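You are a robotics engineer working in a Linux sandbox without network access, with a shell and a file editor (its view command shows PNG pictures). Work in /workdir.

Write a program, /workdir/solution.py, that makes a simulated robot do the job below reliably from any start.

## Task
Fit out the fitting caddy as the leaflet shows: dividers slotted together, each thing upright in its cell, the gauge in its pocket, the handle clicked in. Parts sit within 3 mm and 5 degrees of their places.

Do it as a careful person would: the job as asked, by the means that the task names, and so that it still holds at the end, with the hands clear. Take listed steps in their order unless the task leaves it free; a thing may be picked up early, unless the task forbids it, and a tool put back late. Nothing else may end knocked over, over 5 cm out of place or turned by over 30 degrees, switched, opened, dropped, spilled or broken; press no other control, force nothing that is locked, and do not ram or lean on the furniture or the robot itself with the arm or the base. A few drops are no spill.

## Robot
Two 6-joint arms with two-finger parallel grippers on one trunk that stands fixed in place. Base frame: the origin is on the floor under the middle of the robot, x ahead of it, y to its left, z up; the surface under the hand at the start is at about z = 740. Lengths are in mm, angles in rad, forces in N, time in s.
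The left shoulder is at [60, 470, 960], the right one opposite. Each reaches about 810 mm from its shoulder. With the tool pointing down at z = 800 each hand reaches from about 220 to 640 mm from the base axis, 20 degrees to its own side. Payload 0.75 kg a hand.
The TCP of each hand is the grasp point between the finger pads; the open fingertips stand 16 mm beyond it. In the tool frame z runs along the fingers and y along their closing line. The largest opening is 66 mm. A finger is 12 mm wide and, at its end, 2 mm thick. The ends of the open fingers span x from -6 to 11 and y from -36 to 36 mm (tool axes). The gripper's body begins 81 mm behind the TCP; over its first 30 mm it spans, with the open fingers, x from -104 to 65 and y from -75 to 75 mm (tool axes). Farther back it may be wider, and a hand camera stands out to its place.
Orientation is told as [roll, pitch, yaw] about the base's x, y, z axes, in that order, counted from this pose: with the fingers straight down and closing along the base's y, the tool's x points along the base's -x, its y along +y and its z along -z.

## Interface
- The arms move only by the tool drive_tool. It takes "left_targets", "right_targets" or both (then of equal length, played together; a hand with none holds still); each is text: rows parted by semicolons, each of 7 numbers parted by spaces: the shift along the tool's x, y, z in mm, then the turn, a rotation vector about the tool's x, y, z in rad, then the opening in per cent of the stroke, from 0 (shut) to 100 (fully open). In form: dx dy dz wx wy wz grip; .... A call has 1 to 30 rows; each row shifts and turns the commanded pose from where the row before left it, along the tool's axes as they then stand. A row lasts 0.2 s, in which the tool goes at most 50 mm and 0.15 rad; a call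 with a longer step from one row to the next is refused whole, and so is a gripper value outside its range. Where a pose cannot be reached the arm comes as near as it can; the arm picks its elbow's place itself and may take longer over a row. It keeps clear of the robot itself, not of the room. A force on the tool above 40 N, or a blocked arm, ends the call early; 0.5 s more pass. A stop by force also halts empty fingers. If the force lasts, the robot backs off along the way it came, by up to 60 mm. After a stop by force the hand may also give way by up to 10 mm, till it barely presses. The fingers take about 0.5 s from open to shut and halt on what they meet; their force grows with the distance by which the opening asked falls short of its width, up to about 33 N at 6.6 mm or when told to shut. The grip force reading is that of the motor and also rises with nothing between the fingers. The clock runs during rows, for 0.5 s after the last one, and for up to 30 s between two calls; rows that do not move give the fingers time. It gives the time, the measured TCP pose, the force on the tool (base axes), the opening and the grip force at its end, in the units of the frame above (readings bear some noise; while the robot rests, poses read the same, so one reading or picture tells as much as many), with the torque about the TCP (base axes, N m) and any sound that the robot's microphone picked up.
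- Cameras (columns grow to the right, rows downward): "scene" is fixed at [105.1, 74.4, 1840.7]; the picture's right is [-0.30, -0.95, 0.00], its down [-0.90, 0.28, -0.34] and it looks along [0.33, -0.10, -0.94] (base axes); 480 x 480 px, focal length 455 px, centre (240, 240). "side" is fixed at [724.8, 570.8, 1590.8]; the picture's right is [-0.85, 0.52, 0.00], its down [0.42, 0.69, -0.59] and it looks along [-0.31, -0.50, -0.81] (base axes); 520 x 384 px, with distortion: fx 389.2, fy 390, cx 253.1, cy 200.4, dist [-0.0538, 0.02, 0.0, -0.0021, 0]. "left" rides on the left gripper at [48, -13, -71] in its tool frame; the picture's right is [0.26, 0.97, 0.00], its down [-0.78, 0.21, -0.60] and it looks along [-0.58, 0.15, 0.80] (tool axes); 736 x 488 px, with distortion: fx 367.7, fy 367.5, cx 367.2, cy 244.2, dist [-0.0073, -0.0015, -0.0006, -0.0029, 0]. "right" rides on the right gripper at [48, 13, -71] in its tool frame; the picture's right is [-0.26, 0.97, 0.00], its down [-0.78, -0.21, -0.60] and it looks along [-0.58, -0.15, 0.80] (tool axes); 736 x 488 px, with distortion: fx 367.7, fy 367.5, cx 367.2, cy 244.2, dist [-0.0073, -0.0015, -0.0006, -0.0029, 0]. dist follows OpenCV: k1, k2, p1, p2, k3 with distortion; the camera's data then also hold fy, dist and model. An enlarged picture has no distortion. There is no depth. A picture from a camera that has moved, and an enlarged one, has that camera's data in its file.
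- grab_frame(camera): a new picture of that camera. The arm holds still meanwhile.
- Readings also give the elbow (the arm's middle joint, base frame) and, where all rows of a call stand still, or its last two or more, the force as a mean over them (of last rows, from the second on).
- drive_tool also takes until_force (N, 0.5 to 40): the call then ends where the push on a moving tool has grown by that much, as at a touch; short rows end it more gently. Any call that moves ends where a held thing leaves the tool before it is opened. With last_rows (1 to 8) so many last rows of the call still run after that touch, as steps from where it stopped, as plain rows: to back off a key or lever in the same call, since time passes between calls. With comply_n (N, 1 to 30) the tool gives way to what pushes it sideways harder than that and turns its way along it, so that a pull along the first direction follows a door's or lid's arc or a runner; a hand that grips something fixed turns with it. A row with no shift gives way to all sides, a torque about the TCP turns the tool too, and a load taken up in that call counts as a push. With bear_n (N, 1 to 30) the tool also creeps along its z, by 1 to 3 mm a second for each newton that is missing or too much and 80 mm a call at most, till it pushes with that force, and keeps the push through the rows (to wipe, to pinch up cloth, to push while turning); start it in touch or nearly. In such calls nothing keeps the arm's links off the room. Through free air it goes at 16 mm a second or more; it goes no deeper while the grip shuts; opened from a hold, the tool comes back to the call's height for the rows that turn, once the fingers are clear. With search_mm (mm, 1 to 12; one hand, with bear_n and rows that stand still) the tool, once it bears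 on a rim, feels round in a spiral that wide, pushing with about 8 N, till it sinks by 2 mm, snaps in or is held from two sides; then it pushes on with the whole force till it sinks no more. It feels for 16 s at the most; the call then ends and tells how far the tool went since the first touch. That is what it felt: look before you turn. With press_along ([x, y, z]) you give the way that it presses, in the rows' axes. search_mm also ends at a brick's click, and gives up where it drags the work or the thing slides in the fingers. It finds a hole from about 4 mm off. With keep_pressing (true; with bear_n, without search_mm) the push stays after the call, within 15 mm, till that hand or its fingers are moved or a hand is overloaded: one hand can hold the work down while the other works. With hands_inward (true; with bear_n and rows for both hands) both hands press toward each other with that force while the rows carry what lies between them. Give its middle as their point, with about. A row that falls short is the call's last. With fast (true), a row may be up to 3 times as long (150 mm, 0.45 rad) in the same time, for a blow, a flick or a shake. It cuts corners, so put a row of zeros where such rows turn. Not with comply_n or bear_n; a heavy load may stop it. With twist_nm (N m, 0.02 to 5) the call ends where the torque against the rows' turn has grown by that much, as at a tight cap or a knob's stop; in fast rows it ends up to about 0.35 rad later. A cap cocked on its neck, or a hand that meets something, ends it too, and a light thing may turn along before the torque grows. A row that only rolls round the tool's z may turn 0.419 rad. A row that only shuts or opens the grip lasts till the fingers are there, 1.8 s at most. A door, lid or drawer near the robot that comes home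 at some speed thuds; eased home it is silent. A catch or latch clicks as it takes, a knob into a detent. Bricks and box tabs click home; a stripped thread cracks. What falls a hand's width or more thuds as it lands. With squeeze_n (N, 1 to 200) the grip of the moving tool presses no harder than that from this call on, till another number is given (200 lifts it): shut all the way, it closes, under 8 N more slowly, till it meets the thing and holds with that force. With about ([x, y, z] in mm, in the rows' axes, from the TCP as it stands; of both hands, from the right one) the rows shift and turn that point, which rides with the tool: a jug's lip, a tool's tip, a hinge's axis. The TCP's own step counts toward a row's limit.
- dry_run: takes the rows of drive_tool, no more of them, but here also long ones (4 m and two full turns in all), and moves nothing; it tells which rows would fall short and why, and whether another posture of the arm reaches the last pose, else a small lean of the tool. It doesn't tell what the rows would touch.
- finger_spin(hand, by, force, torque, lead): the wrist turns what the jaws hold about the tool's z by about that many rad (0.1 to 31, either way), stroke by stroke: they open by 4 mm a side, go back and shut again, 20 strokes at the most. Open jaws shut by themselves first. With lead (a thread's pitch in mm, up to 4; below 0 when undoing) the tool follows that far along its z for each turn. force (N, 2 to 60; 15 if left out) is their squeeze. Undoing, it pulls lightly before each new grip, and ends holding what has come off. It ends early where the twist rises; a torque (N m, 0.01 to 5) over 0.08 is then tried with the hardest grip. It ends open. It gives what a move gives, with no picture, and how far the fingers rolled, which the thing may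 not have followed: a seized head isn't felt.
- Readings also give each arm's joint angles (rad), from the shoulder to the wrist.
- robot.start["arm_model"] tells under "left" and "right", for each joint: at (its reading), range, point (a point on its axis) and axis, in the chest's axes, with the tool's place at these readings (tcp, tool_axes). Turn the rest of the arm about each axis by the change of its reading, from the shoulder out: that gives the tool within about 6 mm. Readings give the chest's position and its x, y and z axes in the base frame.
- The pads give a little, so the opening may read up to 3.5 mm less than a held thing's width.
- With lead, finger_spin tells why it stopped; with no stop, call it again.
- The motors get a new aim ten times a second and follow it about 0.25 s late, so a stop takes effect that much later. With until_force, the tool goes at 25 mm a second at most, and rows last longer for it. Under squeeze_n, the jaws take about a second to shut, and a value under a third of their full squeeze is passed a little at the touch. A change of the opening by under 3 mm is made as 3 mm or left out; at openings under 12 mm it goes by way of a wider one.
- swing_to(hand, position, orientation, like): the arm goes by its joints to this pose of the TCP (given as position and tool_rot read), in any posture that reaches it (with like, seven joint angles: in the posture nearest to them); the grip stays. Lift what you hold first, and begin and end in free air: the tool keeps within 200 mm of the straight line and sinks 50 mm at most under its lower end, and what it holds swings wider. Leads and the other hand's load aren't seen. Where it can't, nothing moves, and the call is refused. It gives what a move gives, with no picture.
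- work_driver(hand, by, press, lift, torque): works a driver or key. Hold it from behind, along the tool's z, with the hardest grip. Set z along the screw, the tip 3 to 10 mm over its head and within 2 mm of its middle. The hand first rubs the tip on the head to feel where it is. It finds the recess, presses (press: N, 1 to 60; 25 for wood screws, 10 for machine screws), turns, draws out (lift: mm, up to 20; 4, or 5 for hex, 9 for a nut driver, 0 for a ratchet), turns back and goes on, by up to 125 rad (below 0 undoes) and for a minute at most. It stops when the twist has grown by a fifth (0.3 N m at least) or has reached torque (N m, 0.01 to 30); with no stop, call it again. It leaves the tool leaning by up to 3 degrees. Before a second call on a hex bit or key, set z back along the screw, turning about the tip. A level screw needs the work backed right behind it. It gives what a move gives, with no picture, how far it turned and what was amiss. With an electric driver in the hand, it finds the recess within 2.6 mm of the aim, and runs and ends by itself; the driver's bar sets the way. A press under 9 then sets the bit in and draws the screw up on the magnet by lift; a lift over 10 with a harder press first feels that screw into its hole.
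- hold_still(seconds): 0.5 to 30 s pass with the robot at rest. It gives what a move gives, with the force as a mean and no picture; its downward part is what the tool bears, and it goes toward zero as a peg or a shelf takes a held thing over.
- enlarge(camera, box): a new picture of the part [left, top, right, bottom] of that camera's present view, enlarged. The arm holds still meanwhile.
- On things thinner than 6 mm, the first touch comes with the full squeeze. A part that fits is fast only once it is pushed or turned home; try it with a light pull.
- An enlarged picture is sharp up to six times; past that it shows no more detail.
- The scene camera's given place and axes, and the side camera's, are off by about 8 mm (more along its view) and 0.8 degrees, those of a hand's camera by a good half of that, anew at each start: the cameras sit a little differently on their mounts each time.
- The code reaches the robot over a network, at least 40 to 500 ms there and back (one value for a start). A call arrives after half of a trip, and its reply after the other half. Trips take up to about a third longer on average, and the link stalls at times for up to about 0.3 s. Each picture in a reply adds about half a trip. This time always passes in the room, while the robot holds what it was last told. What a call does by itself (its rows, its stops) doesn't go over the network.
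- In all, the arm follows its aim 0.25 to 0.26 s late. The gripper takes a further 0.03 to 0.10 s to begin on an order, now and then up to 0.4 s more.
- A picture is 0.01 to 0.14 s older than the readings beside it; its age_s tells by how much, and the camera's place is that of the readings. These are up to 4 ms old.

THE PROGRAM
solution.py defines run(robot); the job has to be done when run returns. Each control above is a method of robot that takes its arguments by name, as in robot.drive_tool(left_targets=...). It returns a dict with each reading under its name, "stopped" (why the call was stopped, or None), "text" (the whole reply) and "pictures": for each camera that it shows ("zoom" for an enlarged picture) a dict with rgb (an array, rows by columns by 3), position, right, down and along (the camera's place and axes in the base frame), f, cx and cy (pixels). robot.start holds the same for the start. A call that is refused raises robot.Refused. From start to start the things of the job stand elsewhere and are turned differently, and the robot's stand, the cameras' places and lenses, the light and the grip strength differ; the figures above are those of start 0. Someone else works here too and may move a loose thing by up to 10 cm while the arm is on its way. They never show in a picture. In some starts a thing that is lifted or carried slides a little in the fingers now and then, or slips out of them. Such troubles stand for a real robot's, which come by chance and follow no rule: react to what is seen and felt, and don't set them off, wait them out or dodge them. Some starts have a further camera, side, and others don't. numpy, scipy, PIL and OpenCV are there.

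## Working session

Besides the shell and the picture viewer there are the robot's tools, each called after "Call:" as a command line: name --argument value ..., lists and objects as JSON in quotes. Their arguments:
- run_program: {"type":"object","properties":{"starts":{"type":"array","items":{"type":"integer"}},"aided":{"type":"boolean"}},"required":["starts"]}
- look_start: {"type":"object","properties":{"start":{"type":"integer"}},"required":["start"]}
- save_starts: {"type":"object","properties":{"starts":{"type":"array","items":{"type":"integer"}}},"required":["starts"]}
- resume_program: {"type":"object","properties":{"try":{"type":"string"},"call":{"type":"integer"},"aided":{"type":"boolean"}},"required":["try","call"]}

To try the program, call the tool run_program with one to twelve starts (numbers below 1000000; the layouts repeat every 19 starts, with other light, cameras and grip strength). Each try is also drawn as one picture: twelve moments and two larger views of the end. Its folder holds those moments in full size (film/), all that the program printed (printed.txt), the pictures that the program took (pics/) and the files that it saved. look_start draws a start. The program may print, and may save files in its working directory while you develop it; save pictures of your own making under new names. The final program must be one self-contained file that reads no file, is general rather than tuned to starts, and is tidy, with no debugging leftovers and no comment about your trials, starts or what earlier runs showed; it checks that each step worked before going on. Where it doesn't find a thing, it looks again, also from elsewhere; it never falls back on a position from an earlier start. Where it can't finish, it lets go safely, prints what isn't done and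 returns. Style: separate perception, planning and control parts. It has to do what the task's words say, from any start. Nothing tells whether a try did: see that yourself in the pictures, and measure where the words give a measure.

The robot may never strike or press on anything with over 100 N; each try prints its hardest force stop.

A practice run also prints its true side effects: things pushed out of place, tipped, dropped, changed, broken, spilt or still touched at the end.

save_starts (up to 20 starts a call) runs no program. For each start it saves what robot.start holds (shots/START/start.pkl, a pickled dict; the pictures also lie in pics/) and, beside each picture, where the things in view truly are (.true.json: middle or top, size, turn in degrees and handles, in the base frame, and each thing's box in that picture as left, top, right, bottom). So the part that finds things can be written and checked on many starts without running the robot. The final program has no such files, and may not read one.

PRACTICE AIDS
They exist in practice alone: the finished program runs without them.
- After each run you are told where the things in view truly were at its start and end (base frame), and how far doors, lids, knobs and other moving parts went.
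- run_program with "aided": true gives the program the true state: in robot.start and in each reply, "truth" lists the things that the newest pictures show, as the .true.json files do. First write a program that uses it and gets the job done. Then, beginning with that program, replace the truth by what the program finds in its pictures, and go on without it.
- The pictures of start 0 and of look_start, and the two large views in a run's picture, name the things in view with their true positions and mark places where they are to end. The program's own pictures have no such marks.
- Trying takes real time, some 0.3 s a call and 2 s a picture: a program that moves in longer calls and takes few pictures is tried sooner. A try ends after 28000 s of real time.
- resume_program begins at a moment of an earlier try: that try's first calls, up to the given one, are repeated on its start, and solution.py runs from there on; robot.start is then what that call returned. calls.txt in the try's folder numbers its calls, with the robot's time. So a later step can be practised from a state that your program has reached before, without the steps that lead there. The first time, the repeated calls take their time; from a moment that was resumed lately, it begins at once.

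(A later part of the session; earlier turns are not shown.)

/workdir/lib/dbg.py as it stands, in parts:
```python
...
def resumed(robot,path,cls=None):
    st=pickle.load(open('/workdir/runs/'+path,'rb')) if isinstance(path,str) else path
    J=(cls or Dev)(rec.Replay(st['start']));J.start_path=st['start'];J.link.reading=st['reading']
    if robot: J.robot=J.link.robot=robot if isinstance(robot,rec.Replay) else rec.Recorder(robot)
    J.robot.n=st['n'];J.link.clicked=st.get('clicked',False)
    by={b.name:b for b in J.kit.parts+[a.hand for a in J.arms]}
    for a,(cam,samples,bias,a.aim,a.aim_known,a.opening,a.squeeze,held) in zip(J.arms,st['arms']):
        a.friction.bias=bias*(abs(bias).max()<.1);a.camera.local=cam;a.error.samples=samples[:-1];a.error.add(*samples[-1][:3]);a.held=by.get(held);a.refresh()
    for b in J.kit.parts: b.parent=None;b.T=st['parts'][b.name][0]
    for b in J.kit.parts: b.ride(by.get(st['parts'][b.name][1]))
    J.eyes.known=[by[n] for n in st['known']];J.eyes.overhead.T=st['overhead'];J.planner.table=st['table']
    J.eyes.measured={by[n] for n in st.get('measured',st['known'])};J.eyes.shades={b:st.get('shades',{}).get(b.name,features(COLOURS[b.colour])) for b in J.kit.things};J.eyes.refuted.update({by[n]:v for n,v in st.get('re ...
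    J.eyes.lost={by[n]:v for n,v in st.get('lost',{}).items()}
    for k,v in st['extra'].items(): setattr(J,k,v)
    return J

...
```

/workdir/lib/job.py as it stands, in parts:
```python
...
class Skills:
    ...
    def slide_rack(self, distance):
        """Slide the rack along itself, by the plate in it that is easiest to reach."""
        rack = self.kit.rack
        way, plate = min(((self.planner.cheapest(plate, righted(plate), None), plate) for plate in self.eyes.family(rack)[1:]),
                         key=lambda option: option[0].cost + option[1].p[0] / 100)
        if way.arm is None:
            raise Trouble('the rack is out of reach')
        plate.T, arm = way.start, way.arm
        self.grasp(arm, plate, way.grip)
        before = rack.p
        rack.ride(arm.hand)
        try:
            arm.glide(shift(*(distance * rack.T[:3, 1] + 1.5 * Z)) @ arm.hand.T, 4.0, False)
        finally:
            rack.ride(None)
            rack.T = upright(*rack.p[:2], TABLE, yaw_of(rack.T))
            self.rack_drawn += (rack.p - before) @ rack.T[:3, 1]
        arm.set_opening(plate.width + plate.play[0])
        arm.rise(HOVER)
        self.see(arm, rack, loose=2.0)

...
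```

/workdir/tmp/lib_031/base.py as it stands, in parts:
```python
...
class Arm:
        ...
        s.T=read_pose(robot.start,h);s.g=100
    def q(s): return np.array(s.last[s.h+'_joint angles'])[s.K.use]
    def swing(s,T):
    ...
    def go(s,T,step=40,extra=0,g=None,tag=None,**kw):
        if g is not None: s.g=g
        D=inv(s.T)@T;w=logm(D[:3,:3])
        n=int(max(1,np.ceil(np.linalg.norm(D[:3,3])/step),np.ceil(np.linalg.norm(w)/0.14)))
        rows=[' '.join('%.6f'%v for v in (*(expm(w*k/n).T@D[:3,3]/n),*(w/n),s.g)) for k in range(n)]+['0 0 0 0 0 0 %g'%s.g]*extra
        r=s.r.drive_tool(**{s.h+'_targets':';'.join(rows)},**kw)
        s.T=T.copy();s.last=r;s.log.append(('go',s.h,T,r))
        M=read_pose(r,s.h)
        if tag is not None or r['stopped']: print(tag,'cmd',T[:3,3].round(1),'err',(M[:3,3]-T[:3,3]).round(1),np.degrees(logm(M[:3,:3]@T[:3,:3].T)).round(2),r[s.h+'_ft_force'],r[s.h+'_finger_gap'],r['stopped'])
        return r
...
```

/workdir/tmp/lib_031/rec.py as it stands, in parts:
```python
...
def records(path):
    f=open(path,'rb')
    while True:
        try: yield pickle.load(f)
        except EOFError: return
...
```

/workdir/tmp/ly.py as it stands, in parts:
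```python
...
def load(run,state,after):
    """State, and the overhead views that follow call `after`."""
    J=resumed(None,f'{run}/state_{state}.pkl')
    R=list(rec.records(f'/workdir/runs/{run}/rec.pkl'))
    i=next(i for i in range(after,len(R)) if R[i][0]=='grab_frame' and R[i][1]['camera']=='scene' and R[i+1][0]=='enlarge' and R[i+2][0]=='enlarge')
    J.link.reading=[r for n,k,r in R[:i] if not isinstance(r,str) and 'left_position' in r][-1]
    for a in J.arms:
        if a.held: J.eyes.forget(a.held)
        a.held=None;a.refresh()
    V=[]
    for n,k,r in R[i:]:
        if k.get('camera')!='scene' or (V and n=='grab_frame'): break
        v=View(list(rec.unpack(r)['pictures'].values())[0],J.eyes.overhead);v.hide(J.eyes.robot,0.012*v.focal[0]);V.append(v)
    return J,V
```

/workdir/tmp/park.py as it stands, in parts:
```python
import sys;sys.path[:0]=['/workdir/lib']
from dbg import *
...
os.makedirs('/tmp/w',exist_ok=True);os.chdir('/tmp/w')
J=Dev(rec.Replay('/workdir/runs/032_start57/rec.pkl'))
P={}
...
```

```bash
cd /workdir; export OMP_NUM_THREADS=1; cat > tmp/oor2.py <<'E'
import sys;sys.path.insert(0,'/workdir/lib')
from dbg import *
d='/workdir/runs/'+sys.argv[1];a,b=int(sys.argv[2]),int(sys.argv[3]);h=sys.argv[4]
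it=rec.records(d+'/rec.pkl');st=next(it)[2]
for i,(n,k,r) in enumerate(it):
    if a<=i+1<=b and not isinstance(r,str) and h+'_position' in r:
        t=r['text'];rows=k.get(h+'_targets','')
        print(i+1,n,len(rows.split(';')),rows.split(';')[-1][-8:],r[h+'_position'],r[h+'_joint angles'],'F',r[h+'_ft_force'],r[h+'_finger_gap'],r['stopped'],'|',t[t.index('out of reach')-150:][:400].replace('\n',' / ') if 'out of reach' in t else '')
E
python tmp/oor2.py 032_start7 116 130 left 2>&1 | cut -c1-420; python tmp/oor2.py 032_start0 168 190 left 2>&1 | cut -c1-620; grep -A3 'c1[12][0-9] appro' runs/032_start7/printed.txt | head -20
```

```text
119 drive_tool 16 100.0000 [341.7, 350.9, 852.6] [0.398, 0.066, 0.0, 2.25, 0.003, 0.796, -0.754] F [-7.6, 3.5, 1.9] 65.9 None | 
120 drive_tool 6 100.0000 [341.4, 350.6, 805.8] [0.398, 0.192, 0.0, 2.295, 0.009, 0.62, -0.761] F [2.8, -1.6, 5.3] 65.9 None | 
122 drive_tool 5  90.9091 [339.8, 349.6, 783.3] [0.405, 0.258, 0.0, 2.309, 0.003, 0.536, -0.747] F [3.6, -0.5, 4.1] 59.9 None | 
123 drive_tool 5  90.9091 [340.3, 349.9, 770.2] [0.405, 0.302, 0.0, 2.311, -0.003, 0.49, -0.747] F [1.5, -1.3, 5.1] 59.9 None | 
124 drive_tool 5  90.9091 [340.0, 349.6, 757.5] [0.407, 0.346, 0.0, 2.309, 0.0, 0.452, -0.749] F [-6.2, 2.8, 4.0] 59.9 None | 
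126 drive_tool 4  90.9091 [341.2, 349.2, 756.5] [0.403, 0.349, 0.0, 2.307, 0.007, 0.447, -0.759] F [-9.3, 4.2, 22.7] 60.2 None | 
127 drive_tool 3 0 0.0000 [341.9, 347.5, 757.2] [0.41, 0.349, 0.0, 2.306, 0.002, 0.445, -0.749] F [2.9, -1.2, -1.0] 48.1 stopped in row 1 (left hand): the force on the tool passed its limit at 43 N (the readings are from after the stop); the commanded pose is now the measured one | 
128 drive_tool 3  88.0303 [341.0, 347.0, 756.7] [0.41, 0.347, 0.0, 2.307, 0.009, 0.447, -0.757] F [4.4, -2.0, -0.9] 58.0 None | 
129 drive_tool 11  88.0303 [340.6, 347.0, 803.4] [0.412, 0.197, 0.0, 2.297, 0.003, 0.606, -0.749] F [-1.2, 0.1, -7.8] 58.0 None | 
130 drive_tool 6  88.0303 [339.0, 346.8, 829.9] [0.414, 0.117, 0.0, 2.283, 0.002, 0.7, -0.747] F [-1.4, -0.8, -9.1] 58.0 None | 
168 drive_tool 19 100.0000 [427.1, 580.3, 805.0] [-0.304, 0.396, 0.0, 1.948, 0.03, 0.81, 0.709] F [-7.4, -2.1, 3.9] 66.1 None | 
170 drive_tool 5  90.9091 [424.7, 581.4, 782.1] [-0.307, 0.447, 0.0, 1.962, 0.03, 0.749, 0.693] F [1.4, 0.6, 5.3] 60.0 None | 
171 drive_tool 5  90.9091 [424.4, 581.8, 769.1] [-0.307, 0.48, 0.0, 1.962, 0.03, 0.716, 0.691] F [-0.2, -0.4, 3.9] 60.0 None | 
172 drive_tool 4  90.9091 [423.8, 581.7, 757.6] [-0.307, 0.51, 0.0, 1.965, 0.031, 0.682, 0.689] F [2.0, 0.6, 6.5] 60.0 None | 
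174 drive_tool 4  90.9091 [423.4, 581.8, 755.6] [-0.309, 0.513, 0.0, 1.967, 0.031, 0.679, 0.684] F [-7.4, -1.3, 13.9] 59.4 None | 
175 drive_tool 3 0 0.0000 [427.6, 578.1, 755.4] [-0.298, 0.515, 0.0, 1.963, 0.038, 0.668, 0.691] F [-0.3, -1.9, 11.0] 27.0 None | 
176 drive_tool 11 4 0.0000 [427.6, 578.2, 800.4] [-0.298, 0.405, 0.0, 1.953, 0.031, 0.794, 0.695] F [1.5, -1.3, -7.3] 27.0 None | 
177 drive_tool 6 5 0.0000 [427.2, 578.0, 918.8] [-0.298, 0.18, 0.0, 1.826, 0.026, 1.143, 0.707] F [1.2, -0.5, -6.2] 27.0 None | 
178 drive_tool 30 2 0.0000 [160.0, 564.0, 902.2] [0.173, -0.433, 0.0, 2.744, -0.606, 1.302, -0.454] F [7.5, -1.3, -2.4] 27.0 None | er_gap: 27.0 / left_grip_force: 33.0 / left_joint angles: [0.173, -0.433, 0.0, 2.744, -0.606, 1.302, -0.454] / left_elbow: [-10.9, 481.9, 1257.0] / left hand out of reach, approached as far as the arm can: row 25 (row 25: the arm would meet the robot's body; short by 2.0 mm and 0.105 rad) / right_position: [172.7, -472.7, 1130.5] / right_tool_rot: [0.002, -0.004, 0.499] / right_ft_force: [-0.4, 0.6, -0.8] / right
188 drive_tool 30 0 0.0000 [162.0, 564.5, 904.9] [0.199, -0.436, 0.0, 2.745, -0.623, 1.312, -0.48] F [-1.2, 0.0, 2.0] 27.0 None | ger_gap: 27.0 / left_grip_force: 33.5 / left_joint angles: [0.199, -0.436, 0.0, 2.745, -0.623, 1.312, -0.48] / left_elbow: [-11.0, 484.0, 1257.0] / left hand out of reach, approached as far as the arm can: row 3 (row 3: the arm would meet the robot's body; short by 2.0 mm and 0.052 rad) / right_position: [172.8, -472.7, 1130.5] / right_tool_rot: [0.002, -0.004, 0.499] / right_ft_force: [0.2, 0.0, -0.3] / right_to
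  #20 c121 appro78 sup 0.77 all 0.67 [  0.7   1.8 -48.1   0.1  -0.1   0. ]
  #21 c125 appro89 sup 0.72 all 0.69 [ 0.3  0.   0.6 -0.1  0.2  0.1]
   STOP 127 stopped in row 1 (left hand): the force on the tool passed its limit at 43 N (the readings are from after the 
Trying again: the left arm was stopped: stopped in row 1 (left hand): the force on the tool passed its limit at 43 N (the readings are from after the stop); the commanded pose is now the measured one.
REVIEW c129
```

```bash
cd /workdir; for d in runs/0*; do grep -v '^$' $d/printed.txt | grep -v '^  #' | grep -B2 -E 'left the (tool|fingers)' | grep -E 'direct|HANDOVER|DROP|left the' | cut -c1-120 | sed "s|^|$(basename $d): |"; done | grep -v '^0\(30\|32_start[027]:\)' | head -80
```

```text
022_start0:    STOP 569 stopped in row 11 (right hand): the held thing left the tool; the commanded pose is now the measured one
022_start0: Trying again: the right arm was stopped: stopped in row 11 (right hand): the held thing left the tool; the commanded pos
022_start0: chalk box right direct cost 0.7 lean 0 x 0 cpu 280 t 1574
022_start0:    STOP 780 stopped in row 6 (right hand): the held thing left the tool; the commanded pose is now the measured one
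022_start0: Trying again: the right arm was stopped: stopped in row 6 (right hand): the held thing left the tool; the commanded pose
022_start0:     raise Trouble(f'the {self.held.name} has left the fingers')
022_start0: arm.Trouble: the gauge has left the fingers
027_start39: red reel right direct cost 2.9 lean 35 x 0 cpu 74 t 671
027_start39:    STOP 376 stopped in row 7 (right hand): the held thing left the tool; the commanded pose is now the measured one
027_start39: Trying again: the right arm was stopped: stopped in row 7 (right hand): the held thing left the tool; the commanded pose
027_start39: yellow pot right direct cost 1.7 lean 21 x 0 cpu 136 t 1261
027_start39:    STOP 735 stopped in row 3 (right hand): the held thing left the tool; the commanded pose is now the measured one
027_start39: Trying again: the right arm was stopped: stopped in row 3 (right hand): the held thing left the tool; the commanded pose
028_start44: handle right direct cost 4.8 lean 46 x 0 cpu 173 t 1519
028_start44:    STOP 879 stopped in row 6 (right hand): the held thing left the tool; the commanded pose is now the measured one
028_start44: Trying again: the right arm was stopped: stopped in row 6 (right hand): the held thing left the tool; the commanded pose
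029_start40: handle left direct cost 2.9 lean 36 x 0 cpu 159 t 1241
029_start40:    STOP 717 stopped in row 9 (left hand): the held thing left the tool; the commanded pose is now the measured one
029_start40: Trying again: the left arm was stopped: stopped in row 9 (left hand): the held thing left the tool; the commanded pose i
029_start45: pincushion right HANDOVER cost 4.7 lean 0 x 0 cpu 120 t 943
029_start45:    STOP 553 stopped in row 6 (right hand): the held thing left the tool; the commanded pose is now the measured one
029_start45: Trying again: the right arm was stopped: stopped in row 6 (right hand): the held thing left the tool; the commanded pose
029_start63: button pot left direct cost 1.5 lean 21 x 0 cpu 100 t 968
029_start63:    STOP 497 stopped in row 7 (left hand): the held thing left the tool; the commanded pose is now the measured one
029_start63: Trying again: the left arm was stopped: stopped in row 7 (left hand): the held thing left the tool; the commanded pose i
029_start65: pincushion right direct cost 2.9 lean 21 x 0 cpu 93 t 816
029_start65:    STOP 485 stopped in row 14 (right hand): the held thing left the tool; the commanded pose is now the measured one
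029_start65: Trying again: the right arm was stopped: stopped in row 14 (right hand): the held thing left the tool; the commanded pos
029_start65: handle right direct cost 3.8 lean 40 x 0 cpu 144 t 1221
029_start65:    STOP 685 stopped in row 11 (right hand): the held thing left the tool; the commanded pose is now the measured one
029_start65: Trying again: the right arm was stopped: stopped in row 11 (right hand): the held thing left the tool; the commanded pos
031_start51:    STOP 760 stopped in row 3 (left hand): the held thing left the tool; the commanded pose is now the measured one
031_start51: Trying again: the left arm was stopped: stopped in row 3 (left hand): the held thing left the tool; the commanded pose i
031_start53: white reel right direct cost 2.1 lean 28 [ 3.  0. 42.] cpu 87 t 775
031_start53:    STOP 475 stopped in row 10 (right hand): the held thing left the tool; the commanded pose is now the measured one
031_start53: Trying again: the right arm was stopped: stopped in row 10 (right hand): the held thing left the tool; the commanded pos
032_start61: pincushion right HANDOVER cost 7.4 lean 21 [ 2.  0. 29.] cpu 122 t 995
032_start61:    STOP 592 stopped in row 11 (right hand): the held thing left the tool; the commanded pose is now the measured one
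032_start61: Trying again: the right arm was stopped: stopped in row 11 (right hand): the held thing left the tool; the commanded pos
032_start61: chalk box left direct cost 2.7 lean 12 [ 1.  0. 37.] cpu 185 t 1403
032_start61:    STOP 808 stopped in row 11 (left hand): the held thing left the tool; the commanded pose is now the measured one
032_start61: Trying again: the left arm was stopped: stopped in row 11 (left hand): the held thing left the tool; the commanded pose 
032_start66: black reel right HANDOVER cost 3.9 lean 0 [ 0.  0. 41.] cpu 42 t 309
032_start66:    STOP 204 stopped in row 6 (right hand): the held thing left the tool; the commanded pose is now the measured one
032_start66: Trying again: the right arm was stopped: stopped in row 6 (right hand): the held thing left the tool; the commanded posegrep: runs/002_start1/printed.txt: No such file or directory
```

```bash
cd /workdir; export OMP_NUM_THREADS=1; cat tmp/ly.py; ls runs/032_start2/state*; cat lib/rec.py; cat tmp/ed.py; cat lib/fit.py
```

```text
import sys;sys.path[:0]=['/workdir/lib']
from dbg import *
import find,eyes
os.makedirs('/tmp/w',exist_ok=True);os.chdir('/tmp/w')
def load(run,state,after):
    """State, and the overhead views that follow call `after`."""
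    J=resumed(None,f'{run}/state_{state}.pkl')
    R=list(rec.records(f'/workdir/runs/{run}/rec.pkl'))
    i=next(i for i in range(after,len(R)) if R[i][0]=='grab_frame' and R[i][1]['camera']=='scene' and R[i+1][0]=='enlarge' and R[i+2][0]=='enlarge')
    J.link.reading=[r for n,k,r in R[:i] if not isinstance(r,str) and 'left_position' in r][-1]
    for a in J.arms:
        if a.held: J.eyes.forget(a.held)
        a.held=None;a.refresh()
    V=[]
    for n,k,r in R[i:]:
        if k.get('camera')!='scene' or (V and n=='grab_frame'): break
        v=View(list(rec.unpack(r)['pictures'].values())[0],J.eyes.overhead);v.hide(J.eyes.robot,0.012*v.focal[0]);V.append(v)
    return J,V
runs/032_start2/state_114.pkl
runs/032_start2/state_128.pkl
runs/032_start2/state_15.pkl
runs/032_start2/state_151.pkl
runs/032_start2/state_174.pkl
runs/032_start2/state_197.pkl
runs/032_start2/state_220.pkl
runs/032_start2/state_244.pkl
runs/032_start2/state_267.pkl
runs/032_start2/state_277.pkl
runs/032_start2/state_287.pkl
runs/032_start2/state_42.pkl
runs/032_start2/state_61.pkl
runs/032_start2/state_70.pkl
runs/032_start2/state_92.pkl
"""Development only: records every reply of the robot so that a run can be replayed offline."""
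import time,collections;TIMES=collections.defaultdict(lambda:[0,0])
import pickle,cv2,numpy as np,copy,sys
def pack(r):
    r=dict(r)
    r['pictures']={k:{**p,'rgb':cv2.imencode('.png',np.ascontiguousarray(p['rgb']))[1]} for k,p in r.get('pictures',{}).items()}
    return r
def unpack(r):
    r=dict(r);r['pictures']={k:{**p,'rgb':cv2.imdecode(p['rgb'],1)} for k,p in r['pictures'].items()};return r
class Recorder:
    def __init__(s,robot):
        s.r=robot;s.start=robot.start;s.Refused=robot.Refused;s.f=open('rec.pkl','wb');pickle.dump(('start',{},pack(robot.start)),s.f);s.n=0
    def __getattr__(s,name):
        def call(**kw):
            t0=time.time()
            try: r=getattr(s.r,name)(**kw);TIMES[name][0]+=1;TIMES[name][1]+=round(time.time()-t0,2)
            except s.Refused as e:
                pickle.dump((name,kw,str(e)),s.f);s.f.flush();s.n+=1;raise
            pickle.dump((name,kw,pack(r)),s.f);s.f.flush();s.n+=1
            if r.get('stopped'): print('   STOP',s.n,r['stopped'][:110])
            return r
        return call
def records(path):
    f=open(path,'rb')
    while True:
        try: yield pickle.load(f)
        except EOFError: return
class End(BaseException): pass
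class Replay:
    class Refused(Exception): pass
    def __init__(s,path,until=10**9):
        s.it=records(path);s.start=unpack(next(s.it)[2]);s.n=0;s.until=until
    def __getattr__(s,name):
        def call(**kw):
            if s.n>=s.until: raise End('until')
            try: n,k,r=next(s.it)
            except StopIteration: raise End('end of record')
            s.n+=1
            if n!=name or k.get('camera')!=kw.get('camera'): raise End('diverged at %d: %s vs %s'%(s.n,name,n))
            if isinstance(r,str): raise s.Refused(r)
            return unpack(r)
        return call
def sub(path,*pairs):
    s=open('/workdir/lib/'+path).read()
    for a,b in zip(pairs[::2],pairs[1::2]):
        assert s.count(a)==1,(path,a,s.count(a))
        s=s.replace(a,b)
    open('/workdir/lib/'+path,'w').write(s)
def span(path,a,b,new):
    s=open('/workdir/lib/'+path).read();assert s.count(a)==1,(a,s.count(a));i=s.index(a);j=s.index(b,i+1) if b else len(s)
    open('/workdir/lib/'+path,'w').write(s[:i]+new+s[j:])
from parts import *

# ======================================================================================
# Perception 1: cameras, and fitting the parts' edges to pictures.
# ======================================================================================


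def features(rgb):
    """Log brightness and two log colour ratios: their steps don't depend on exposure or cast."""
    logs = np.log(np.asarray(rgb, np.float32) + 14)
    return logs @ np.array([[0.3, 1, 0], [0.5, -1, 1], [0.2, 0, -1]], np.float32)


TABLE_LOOK = features(COLOURS['table'])


def looks(materials, normals, glare=0.0):
    """The features expected of these faces: the light comes from above, and may glare."""
    up = np.maximum(normals[:, 2:], 0)
    rgb = np.reshape([COLOURS[m] for m in materials], (-1, 3))
    return features(rgb + glare * up * (240 - rgb)) + 0.35 * (up - 1) * X


def camera_pose(picture):
    axes = np.array([picture['right'], picture['down'], picture['along']], float).T
    return pose(nearest_rotation(axes), picture['position'])


class View(Frame):
    """A picture with its lens; it rides on the camera's frame (axes: right, down, along)."""

    def __init__(self, picture, camera=None):
        super().__init__(camera.T if camera else camera_pose(picture), camera)
        self.rgb = np.ascontiguousarray(picture['rgb'], np.uint8)
        self.size = np.array(self.rgb.shape[1::-1])
        self.focal = np.array([picture['f'], picture.get('fy', picture['f'])])
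        self.middle = np.array([picture['cx'], picture['cy']]) - 0.5
        self.dist = np.array(picture.get('dist', np.zeros(5)), float)
        self.image = features(cv2.GaussianBlur(self.rgb.astype(np.float32), (0, 0), 0.7))
        self.hidden = np.zeros(self.rgb.shape[:2], np.uint8)    # where the robot is in the way
        self.added = None

    def project(self, points):
        local = apply(inv(self.T), points)
        x, y = (np.clip(local[..., i] / np.maximum(local[..., 2], 1e-3), -2.5, 2.5) for i in (0, 1))
        k1, k2, p1, p2, k3 = self.dist
        r = x * x + y * y
        gain = 1 + r * (k1 + r * (k2 + r * k3))
        bent = np.stack([x * gain + 2 * p1 * x * y + p2 * (r + 2 * x * x),
                         y * gain + 2 * p2 * x * y + p1 * (r + 2 * y * y)], -1)
        return bent * self.focal + self.middle

    def rays(self, pixels):
        flat = (np.reshape(pixels, (-1, 1, 2)) - self.middle) / self.focal
        if self.dist.any():
            flat = cv2.undistortPoints(flat, np.eye(3), self.dist)
        return unit(np.c_[flat[:, 0], np.ones(len(flat))]) @ self.T[:3, :3].T

    def at_height(self, pixels, height):
        rays = self.rays(pixels)
        return self.p + rays * (height - self.p[2]) / np.minimum(rays[:, 2:], -1e-3)

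    def shows(self, pixels, margin=3):
        inside = ((pixels > margin) & (pixels < self.size - 1 - margin)).all(-1)
        x, y = (np.clip(pixels[..., i], 0, self.size[i] - 1).astype(int) for i in (0, 1))
        return inside & (self.hidden[y, x] == 0)

    def faces(self, body):
        """Whether any of the body may lie within the picture."""
        x, y, z = apply(inv(self.T) @ body.T, body.centre)
        low, high = -self.middle / self.focal, (self.size - self.middle) / self.focal
        beyond = np.r_[(low * z - [x, y]) / np.hypot(1, low), ([x, y] - high * z) / np.hypot(1, high)]
        return beyond.max() < body.radius

    def tint(self):
        """What light and exposure add to the features, judged by the table top."""
        if self.added is None:
            pixels = np.stack(np.meshgrid(*(np.arange(4, n - 4, 9) for n in self.size)), -1).reshape(-1, 2)
            x, y, _ = self.at_height(pixels, TABLE).T
            excess = self.image[pixels[:, 1], pixels[:, 0]] - TABLE_LOOK
            likely = self.shows(pixels) & (norm(excess[:, 1:], axis=1) < 0.22) & (excess[:, 0] > -0.9)
            weight = likely * np.where((abs(x - 450) < 200) & (abs(y) < 600), 1, 0.05) + 1e-6
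            self.added = np.quantile(excess, 0.5, axis=0, weights=weight, method='inverted_cdf')
        return self.added

    def hide(self, bodies, margin):
        """Mask what these bodies cover, and `margin` pixels around it."""
        cell = 6
        cols, rows = (np.arange(cell / 2, n + cell / 2, cell) for n in self.size)
        rays = self.rays(np.stack(np.meshgrid(cols, rows), -1))
        covered = np.isfinite(cast(bodies, self.p, rays)[0]).reshape(len(rows), -1).astype(np.uint8)
        covered = covered.repeat(cell, 0).repeat(cell, 1)[:self.size[1], :self.size[0]]
        self.hidden |= cv2.dilate(covered, np.ones((2 * int(margin) + 1,) * 2, np.uint8))


class Edges:
    """Points on the edges of a body that a view should show, with the colour step expected
    across each; `bodies` are all that may hide it or lie behind it. Offsets are counted in
    grains: pixels, but no finer than the models are true."""

    GRAIN = 0.42

    def __init__(self, view, body, bodies, spacing=7.0):
        def grain_at(places):
            return np.maximum(self.GRAIN * view.focal[0] / norm(places - view.p, axis=1), 1)

        self.view, self.body = view, body
        eye = apply(inv(body.T), view.p)
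        ends = apply(body.T, np.concatenate([s.segments(eye) for s in body.solids]))
        along = ends[:, 1] - ends[:, 0]
        lengths = norm(np.diff(view.project(ends), axis=1)[:, 0], axis=1) / grain_at(ends.mean(1))
        counts = np.clip(np.round(lengths / spacing), lengths > 0.7, 120).astype(int)
        line = np.repeat(np.arange(len(ends)), counts)
        part = (np.arange(len(line)) - (np.cumsum(counts) - counts)[line] + 0.5) / counts[line]
        points = ends[line, 0] + along[line] * part[:, None]
        pixels, distance = view.project(points), norm(points - view.p, axis=1)
        keep = np.flatnonzero(view.shows(pixels) & ((points - view.p) @ view.T[:3, 2] > 15))
        keep = keep[cast(bodies, view.p, unit(points[keep] - view.p))[0] > distance[keep] - 0.3]
        self.count = len(keep)
        if not self.count:
            return
        line, points, pixels = line[keep], points[keep], pixels[keep]
        across = unit(view.project(points + 0.1 * unit(along[line])) - pixels) @ [[0, 1], [-1, 0]] * grain_at(points)[:, None]
        (d0, n0, m0, _), (d1, n1, m1, _) = (cast(bodies, view.p, view.rays(pixels + side * across))
                                            for side in (-1.3, 1.3))
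        gap = abs(np.minimum(d0, 1e4) - np.minimum(d1, 1e4))
        plain = m0 == m1
        use = (~plain | ((n0 * n1).sum(1) < 0.6) | (gap > 12)) & (m0 != 'robot') & (m1 != 'robot')
        self.count = use.sum()
        self.line, self.part = line[use], part[keep][use]
        self.local = apply(inv(body.T), points[use])
        self.pixels, self.across = pixels[use], across[use]
        self.normal = self.across / (self.across ** 2).sum(1, keepdims=True)
        self.step = looks(m1[use], n1[use]) - looks(m0[use], n0[use])
        self.weight = np.where(plain[use], 0.4, 1.0) * np.minimum(1, 1.5 * lengths / counts.clip(1) / spacing)[self.line]

    def offsets(self):
        """How far each point has moved along its normal since it was laid out."""
        return ((self.view.project(apply(self.body.T, self.local)) - self.pixels) * self.normal).sum(1)

    def slopes(self, frame):
        """The offsets per twist of a frame that carries the view or the body."""
        sign = (frame in self.body.chain()) - (frame in self.view.chain())
        points = apply(self.body.T, self.local)
        moved = self.view.project(points + 0.05 * np.eye(3)[:, None]) - self.view.project(points)
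        g = (moved * self.normal).sum(2).T / 0.05 * sign
        return np.c_[g, np.cross(points - frame.p, g)]

    def search(self, reach):
        """Find the likeliest few edges in the picture along each normal, within `reach`."""
        places = np.arange(-int(reach) - 3, int(reach) + 4, dtype=float)
        grid = self.pixels[:, None] + places[:, None] * self.across[:, None]
        tangent = (self.across @ [[0, 1], [-1, 0]])[:, None]
        profile = sum(cv2.remap(self.view.image, (grid + k * tangent).astype(np.float32), None, cv2.INTER_LINEAR,
                                borderMode=cv2.BORDER_REPLICATE) for k in (-1.6, 0, 1.6)) / 3
        sharp = norm((profile[:, 2:] - profile[:, :-2]) * [1, 0.6, 0.6], axis=2)
        before, here, after = sharp[:, 1:-3], sharp[:, 2:-2], sharp[:, 3:-1]
        step = (profile[:, 6:] + profile[:, 5:-1] - profile[:, 1:-5] - profile[:, :-6]) / 2
        expected = self.step[:, None]
        slack = np.c_[0.45 + 0.4 * abs(self.step[:, :1]), 0.12 + 0.4 * norm(self.step[:, 1:], axis=1)[:, None] * [1, 1]]
        likeness = np.exp(-0.5 * (((step - 0.85 * expected) / slack[:, None]) ** 2).sum(2))
        alike = (step * expected * [1, 3, 3]).sum(2) >= -0.02
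        merit = here ** 2 / (here ** 2 + 0.05 ** 2) * (0.1 + 0.9 * likeness) * np.where(alike, 1, 0.4)
        merit *= (here >= before) & (here > after) & self.view.shows(grid[:, 3:-3])
        fine = places[3:-3] + 0.5 * (after - before) / np.maximum(2 * here - before - after, 1e-6)
        best = np.argsort(-merit, axis=1)[:, :2 + int(reach) // 8]
        self.found, self.merit = np.take_along_axis(fine, best, 1), np.take_along_axis(merit, best, 1)

    def match(self, offsets, blur):
        """For offsets (..., points): the misfit to the best edge nearby, and how good that is."""
        misfit = self.found - offsets[..., None]
        merit = self.merit * np.exp(-0.5 * (misfit / blur) ** 2)
        best = merit.argmax(-1)[..., None]
        return np.take_along_axis(misfit, best, -1)[..., 0], np.take_along_axis(merit, best, -1)[..., 0] * self.weight

    def score(self, offsets, blur):
        """Summed merit for each row of offsets, by table."""
        cell = blur / 3
        half = int((abs(self.found[self.merit > 0]).max(initial=1) + 3 * blur) / cell)
        table = self.match(np.arange(-half, half + 1)[:, None] * cell + np.zeros(self.count), blur)[1]
        return table[np.clip(offsets / cell + half + 0.5, 0, 2 * half).astype(int), np.arange(self.count)].sum(1)


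class Fit:
    """Moves the `free` views and bodies ({frame: spread}) until the edges of the `targets`
    lie on those in the views."""

    STIFFNESS = 0.35        # what one well matched edge point counts against the prior

    def __init__(self, views, targets, bodies, free):
        self.views, self.targets, self.bodies, self.free = views, targets, bodies, free
        self.prior = {frame: (frame.T, frame.local @ inv(frame.T)) for frame in free}
        bounds = np.cumsum([0] + [S.shape[1] for S in free.values()])
        self.columns = {frame: slice(a, b) for frame, a, b in zip(free, bounds, bounds[1:])}
        self.state = np.zeros(bounds[-1])
        self.information = np.eye(bounds[-1])
        self.edges = []

    def lay_out(self, frames, targets, spacing):
        """The edges of the targets in each view that one of the frames moves against them."""
        edges = (Edges(view, body, self.bodies, spacing) for view in self.views for body in targets
                 if (set(view.chain()) ^ set(body.chain())) & set(frames) and view.faces(body))
        self.edges = [e for e in edges if e.count > 2]

    def slopes(self, edges):
        J = np.zeros((edges.count, len(self.state)))
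        for frame in edges.view.chain() + edges.body.chain():
            if frame in self.free:
                J[:, self.columns[frame]] = edges.slopes(frame) @ self.free[frame]
        return J

    def adopt(self, state):
        self.state = state
        for frame, S in self.free.items():
            T, to_parent = self.prior[frame]
            frame.set_local(to_parent @ nudged(T, S @ state[self.columns[frame]]))

    def undo(self):
        self.adopt(0 * self.state)

    def explore(self, frames=None, targets=None):
        """Search widely for some of the frames, by some of the edges: a population of poses is
        narrowed down on ever sharper edges."""
        self.lay_out(frames or self.free, targets or self.targets, 11.0)
        if not self.edges:
            return self
        active = np.r_[tuple(self.columns[frame] for frame in frames or self.free)]
        slopes, origin = [self.slopes(e)[:, active] for e in self.edges], -self.state[active]
        for e, J in zip(self.edges, slopes):
            e.search(min(3 * np.percentile(norm(J, axis=1), 90) + 4, 110))
        J = np.vstack(slopes)
        gram, eye = J.T @ J / len(J), np.eye(len(active))
        random = np.random.default_rng(0)
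        crowd = np.vstack([0 * origin, 1.3 * random.normal(size=(1500, len(eye)))])
        blur = max(np.sqrt(np.trace(gram)) / 3, 1.5)
        while True:
            crowd = self.climb(self.best(crowd, origin, slopes, blur, 20, gram), origin, slopes, blur)
            if blur <= 1.5:
                break
            jitter = np.linalg.cholesky(np.linalg.inv(2 * eye + 2 * gram / blur ** 2))
            crowd = np.vstack([crowd, crowd.repeat(30, 0) + random.normal(size=(30 * len(crowd), len(eye))) @ jitter.T])
            blur = max(blur / 2, 1.5)
        state = self.state.copy()
        state[active] += self.best(crowd, origin, slopes, blur, 1, gram)[0]
        self.adopt(state)
        return self

    def best(self, crowd, origin, slopes, blur, count, gram):
        """The highest scoring poses that differ from one another in the picture."""
        score = sum(e.score(crowd @ J.T, blur) for e, J in zip(self.edges, slopes))
        score = self.STIFFNESS * score - 0.5 * ((crowd - origin) ** 2).sum(1)
        crowd, chosen = crowd[np.argsort(-score)], []
        while len(crowd) and len(chosen) < count:
            chosen.append(crowd[0])
            apart = crowd - crowd[0]
            crowd = crowd[((apart @ gram) * apart).sum(1) > (0.7 * blur) ** 2]
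        return np.array(chosen)

    def climb(self, crowd, origin, slopes, blur, rounds=4):
        J = np.vstack(slopes)
        for _ in range(rounds):
            misfit, merit = np.concatenate([e.match(crowd @ S.T, blur) for e, S in zip(self.edges, slopes)], 2)
            weighted = J.T * (merit * self.STIFFNESS / blur ** 2)[:, None]
            information = weighted @ J + np.eye(J.shape[1])
            pull = weighted @ misfit[..., None] - (crowd - origin)[..., None]
            crowd = crowd + np.linalg.solve(information, pull)[..., 0]
        if J.shape[1] == len(self.state):
            self.information = information[0]
        return crowd

    def refine(self, blurs=(2.0, 1.1)):
        for blur in blurs:
            self.lay_out(self.free, self.targets, 7.0)
            if not self.edges:
                break
            for e in self.edges:
                e.search(3 * blur + 2)
            slopes = [self.slopes(e) for e in self.edges]
            self.adopt(self.state + self.climb(0 * self.state[None], -self.state, slopes, blur, 6)[0])
        return self

    def support(self, body=None, view=None):
        """Of the edges that should show: the share that was found, and their weight."""
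        chosen = [e for e in self.edges if body in (None, e.body) and view in (None, e.view)]
        total = sum(e.weight.sum() for e in chosen)
        return sum(e.match(e.offsets(), 1.3)[1].sum() for e in chosen) / max(total, 1e-6), total

    def doubt(self, frame):
        """Covariance of the frame's twist."""
        S, columns = self.free[frame], self.columns[frame]
        return S @ np.linalg.inv(self.information)[columns, columns] @ S.T
```

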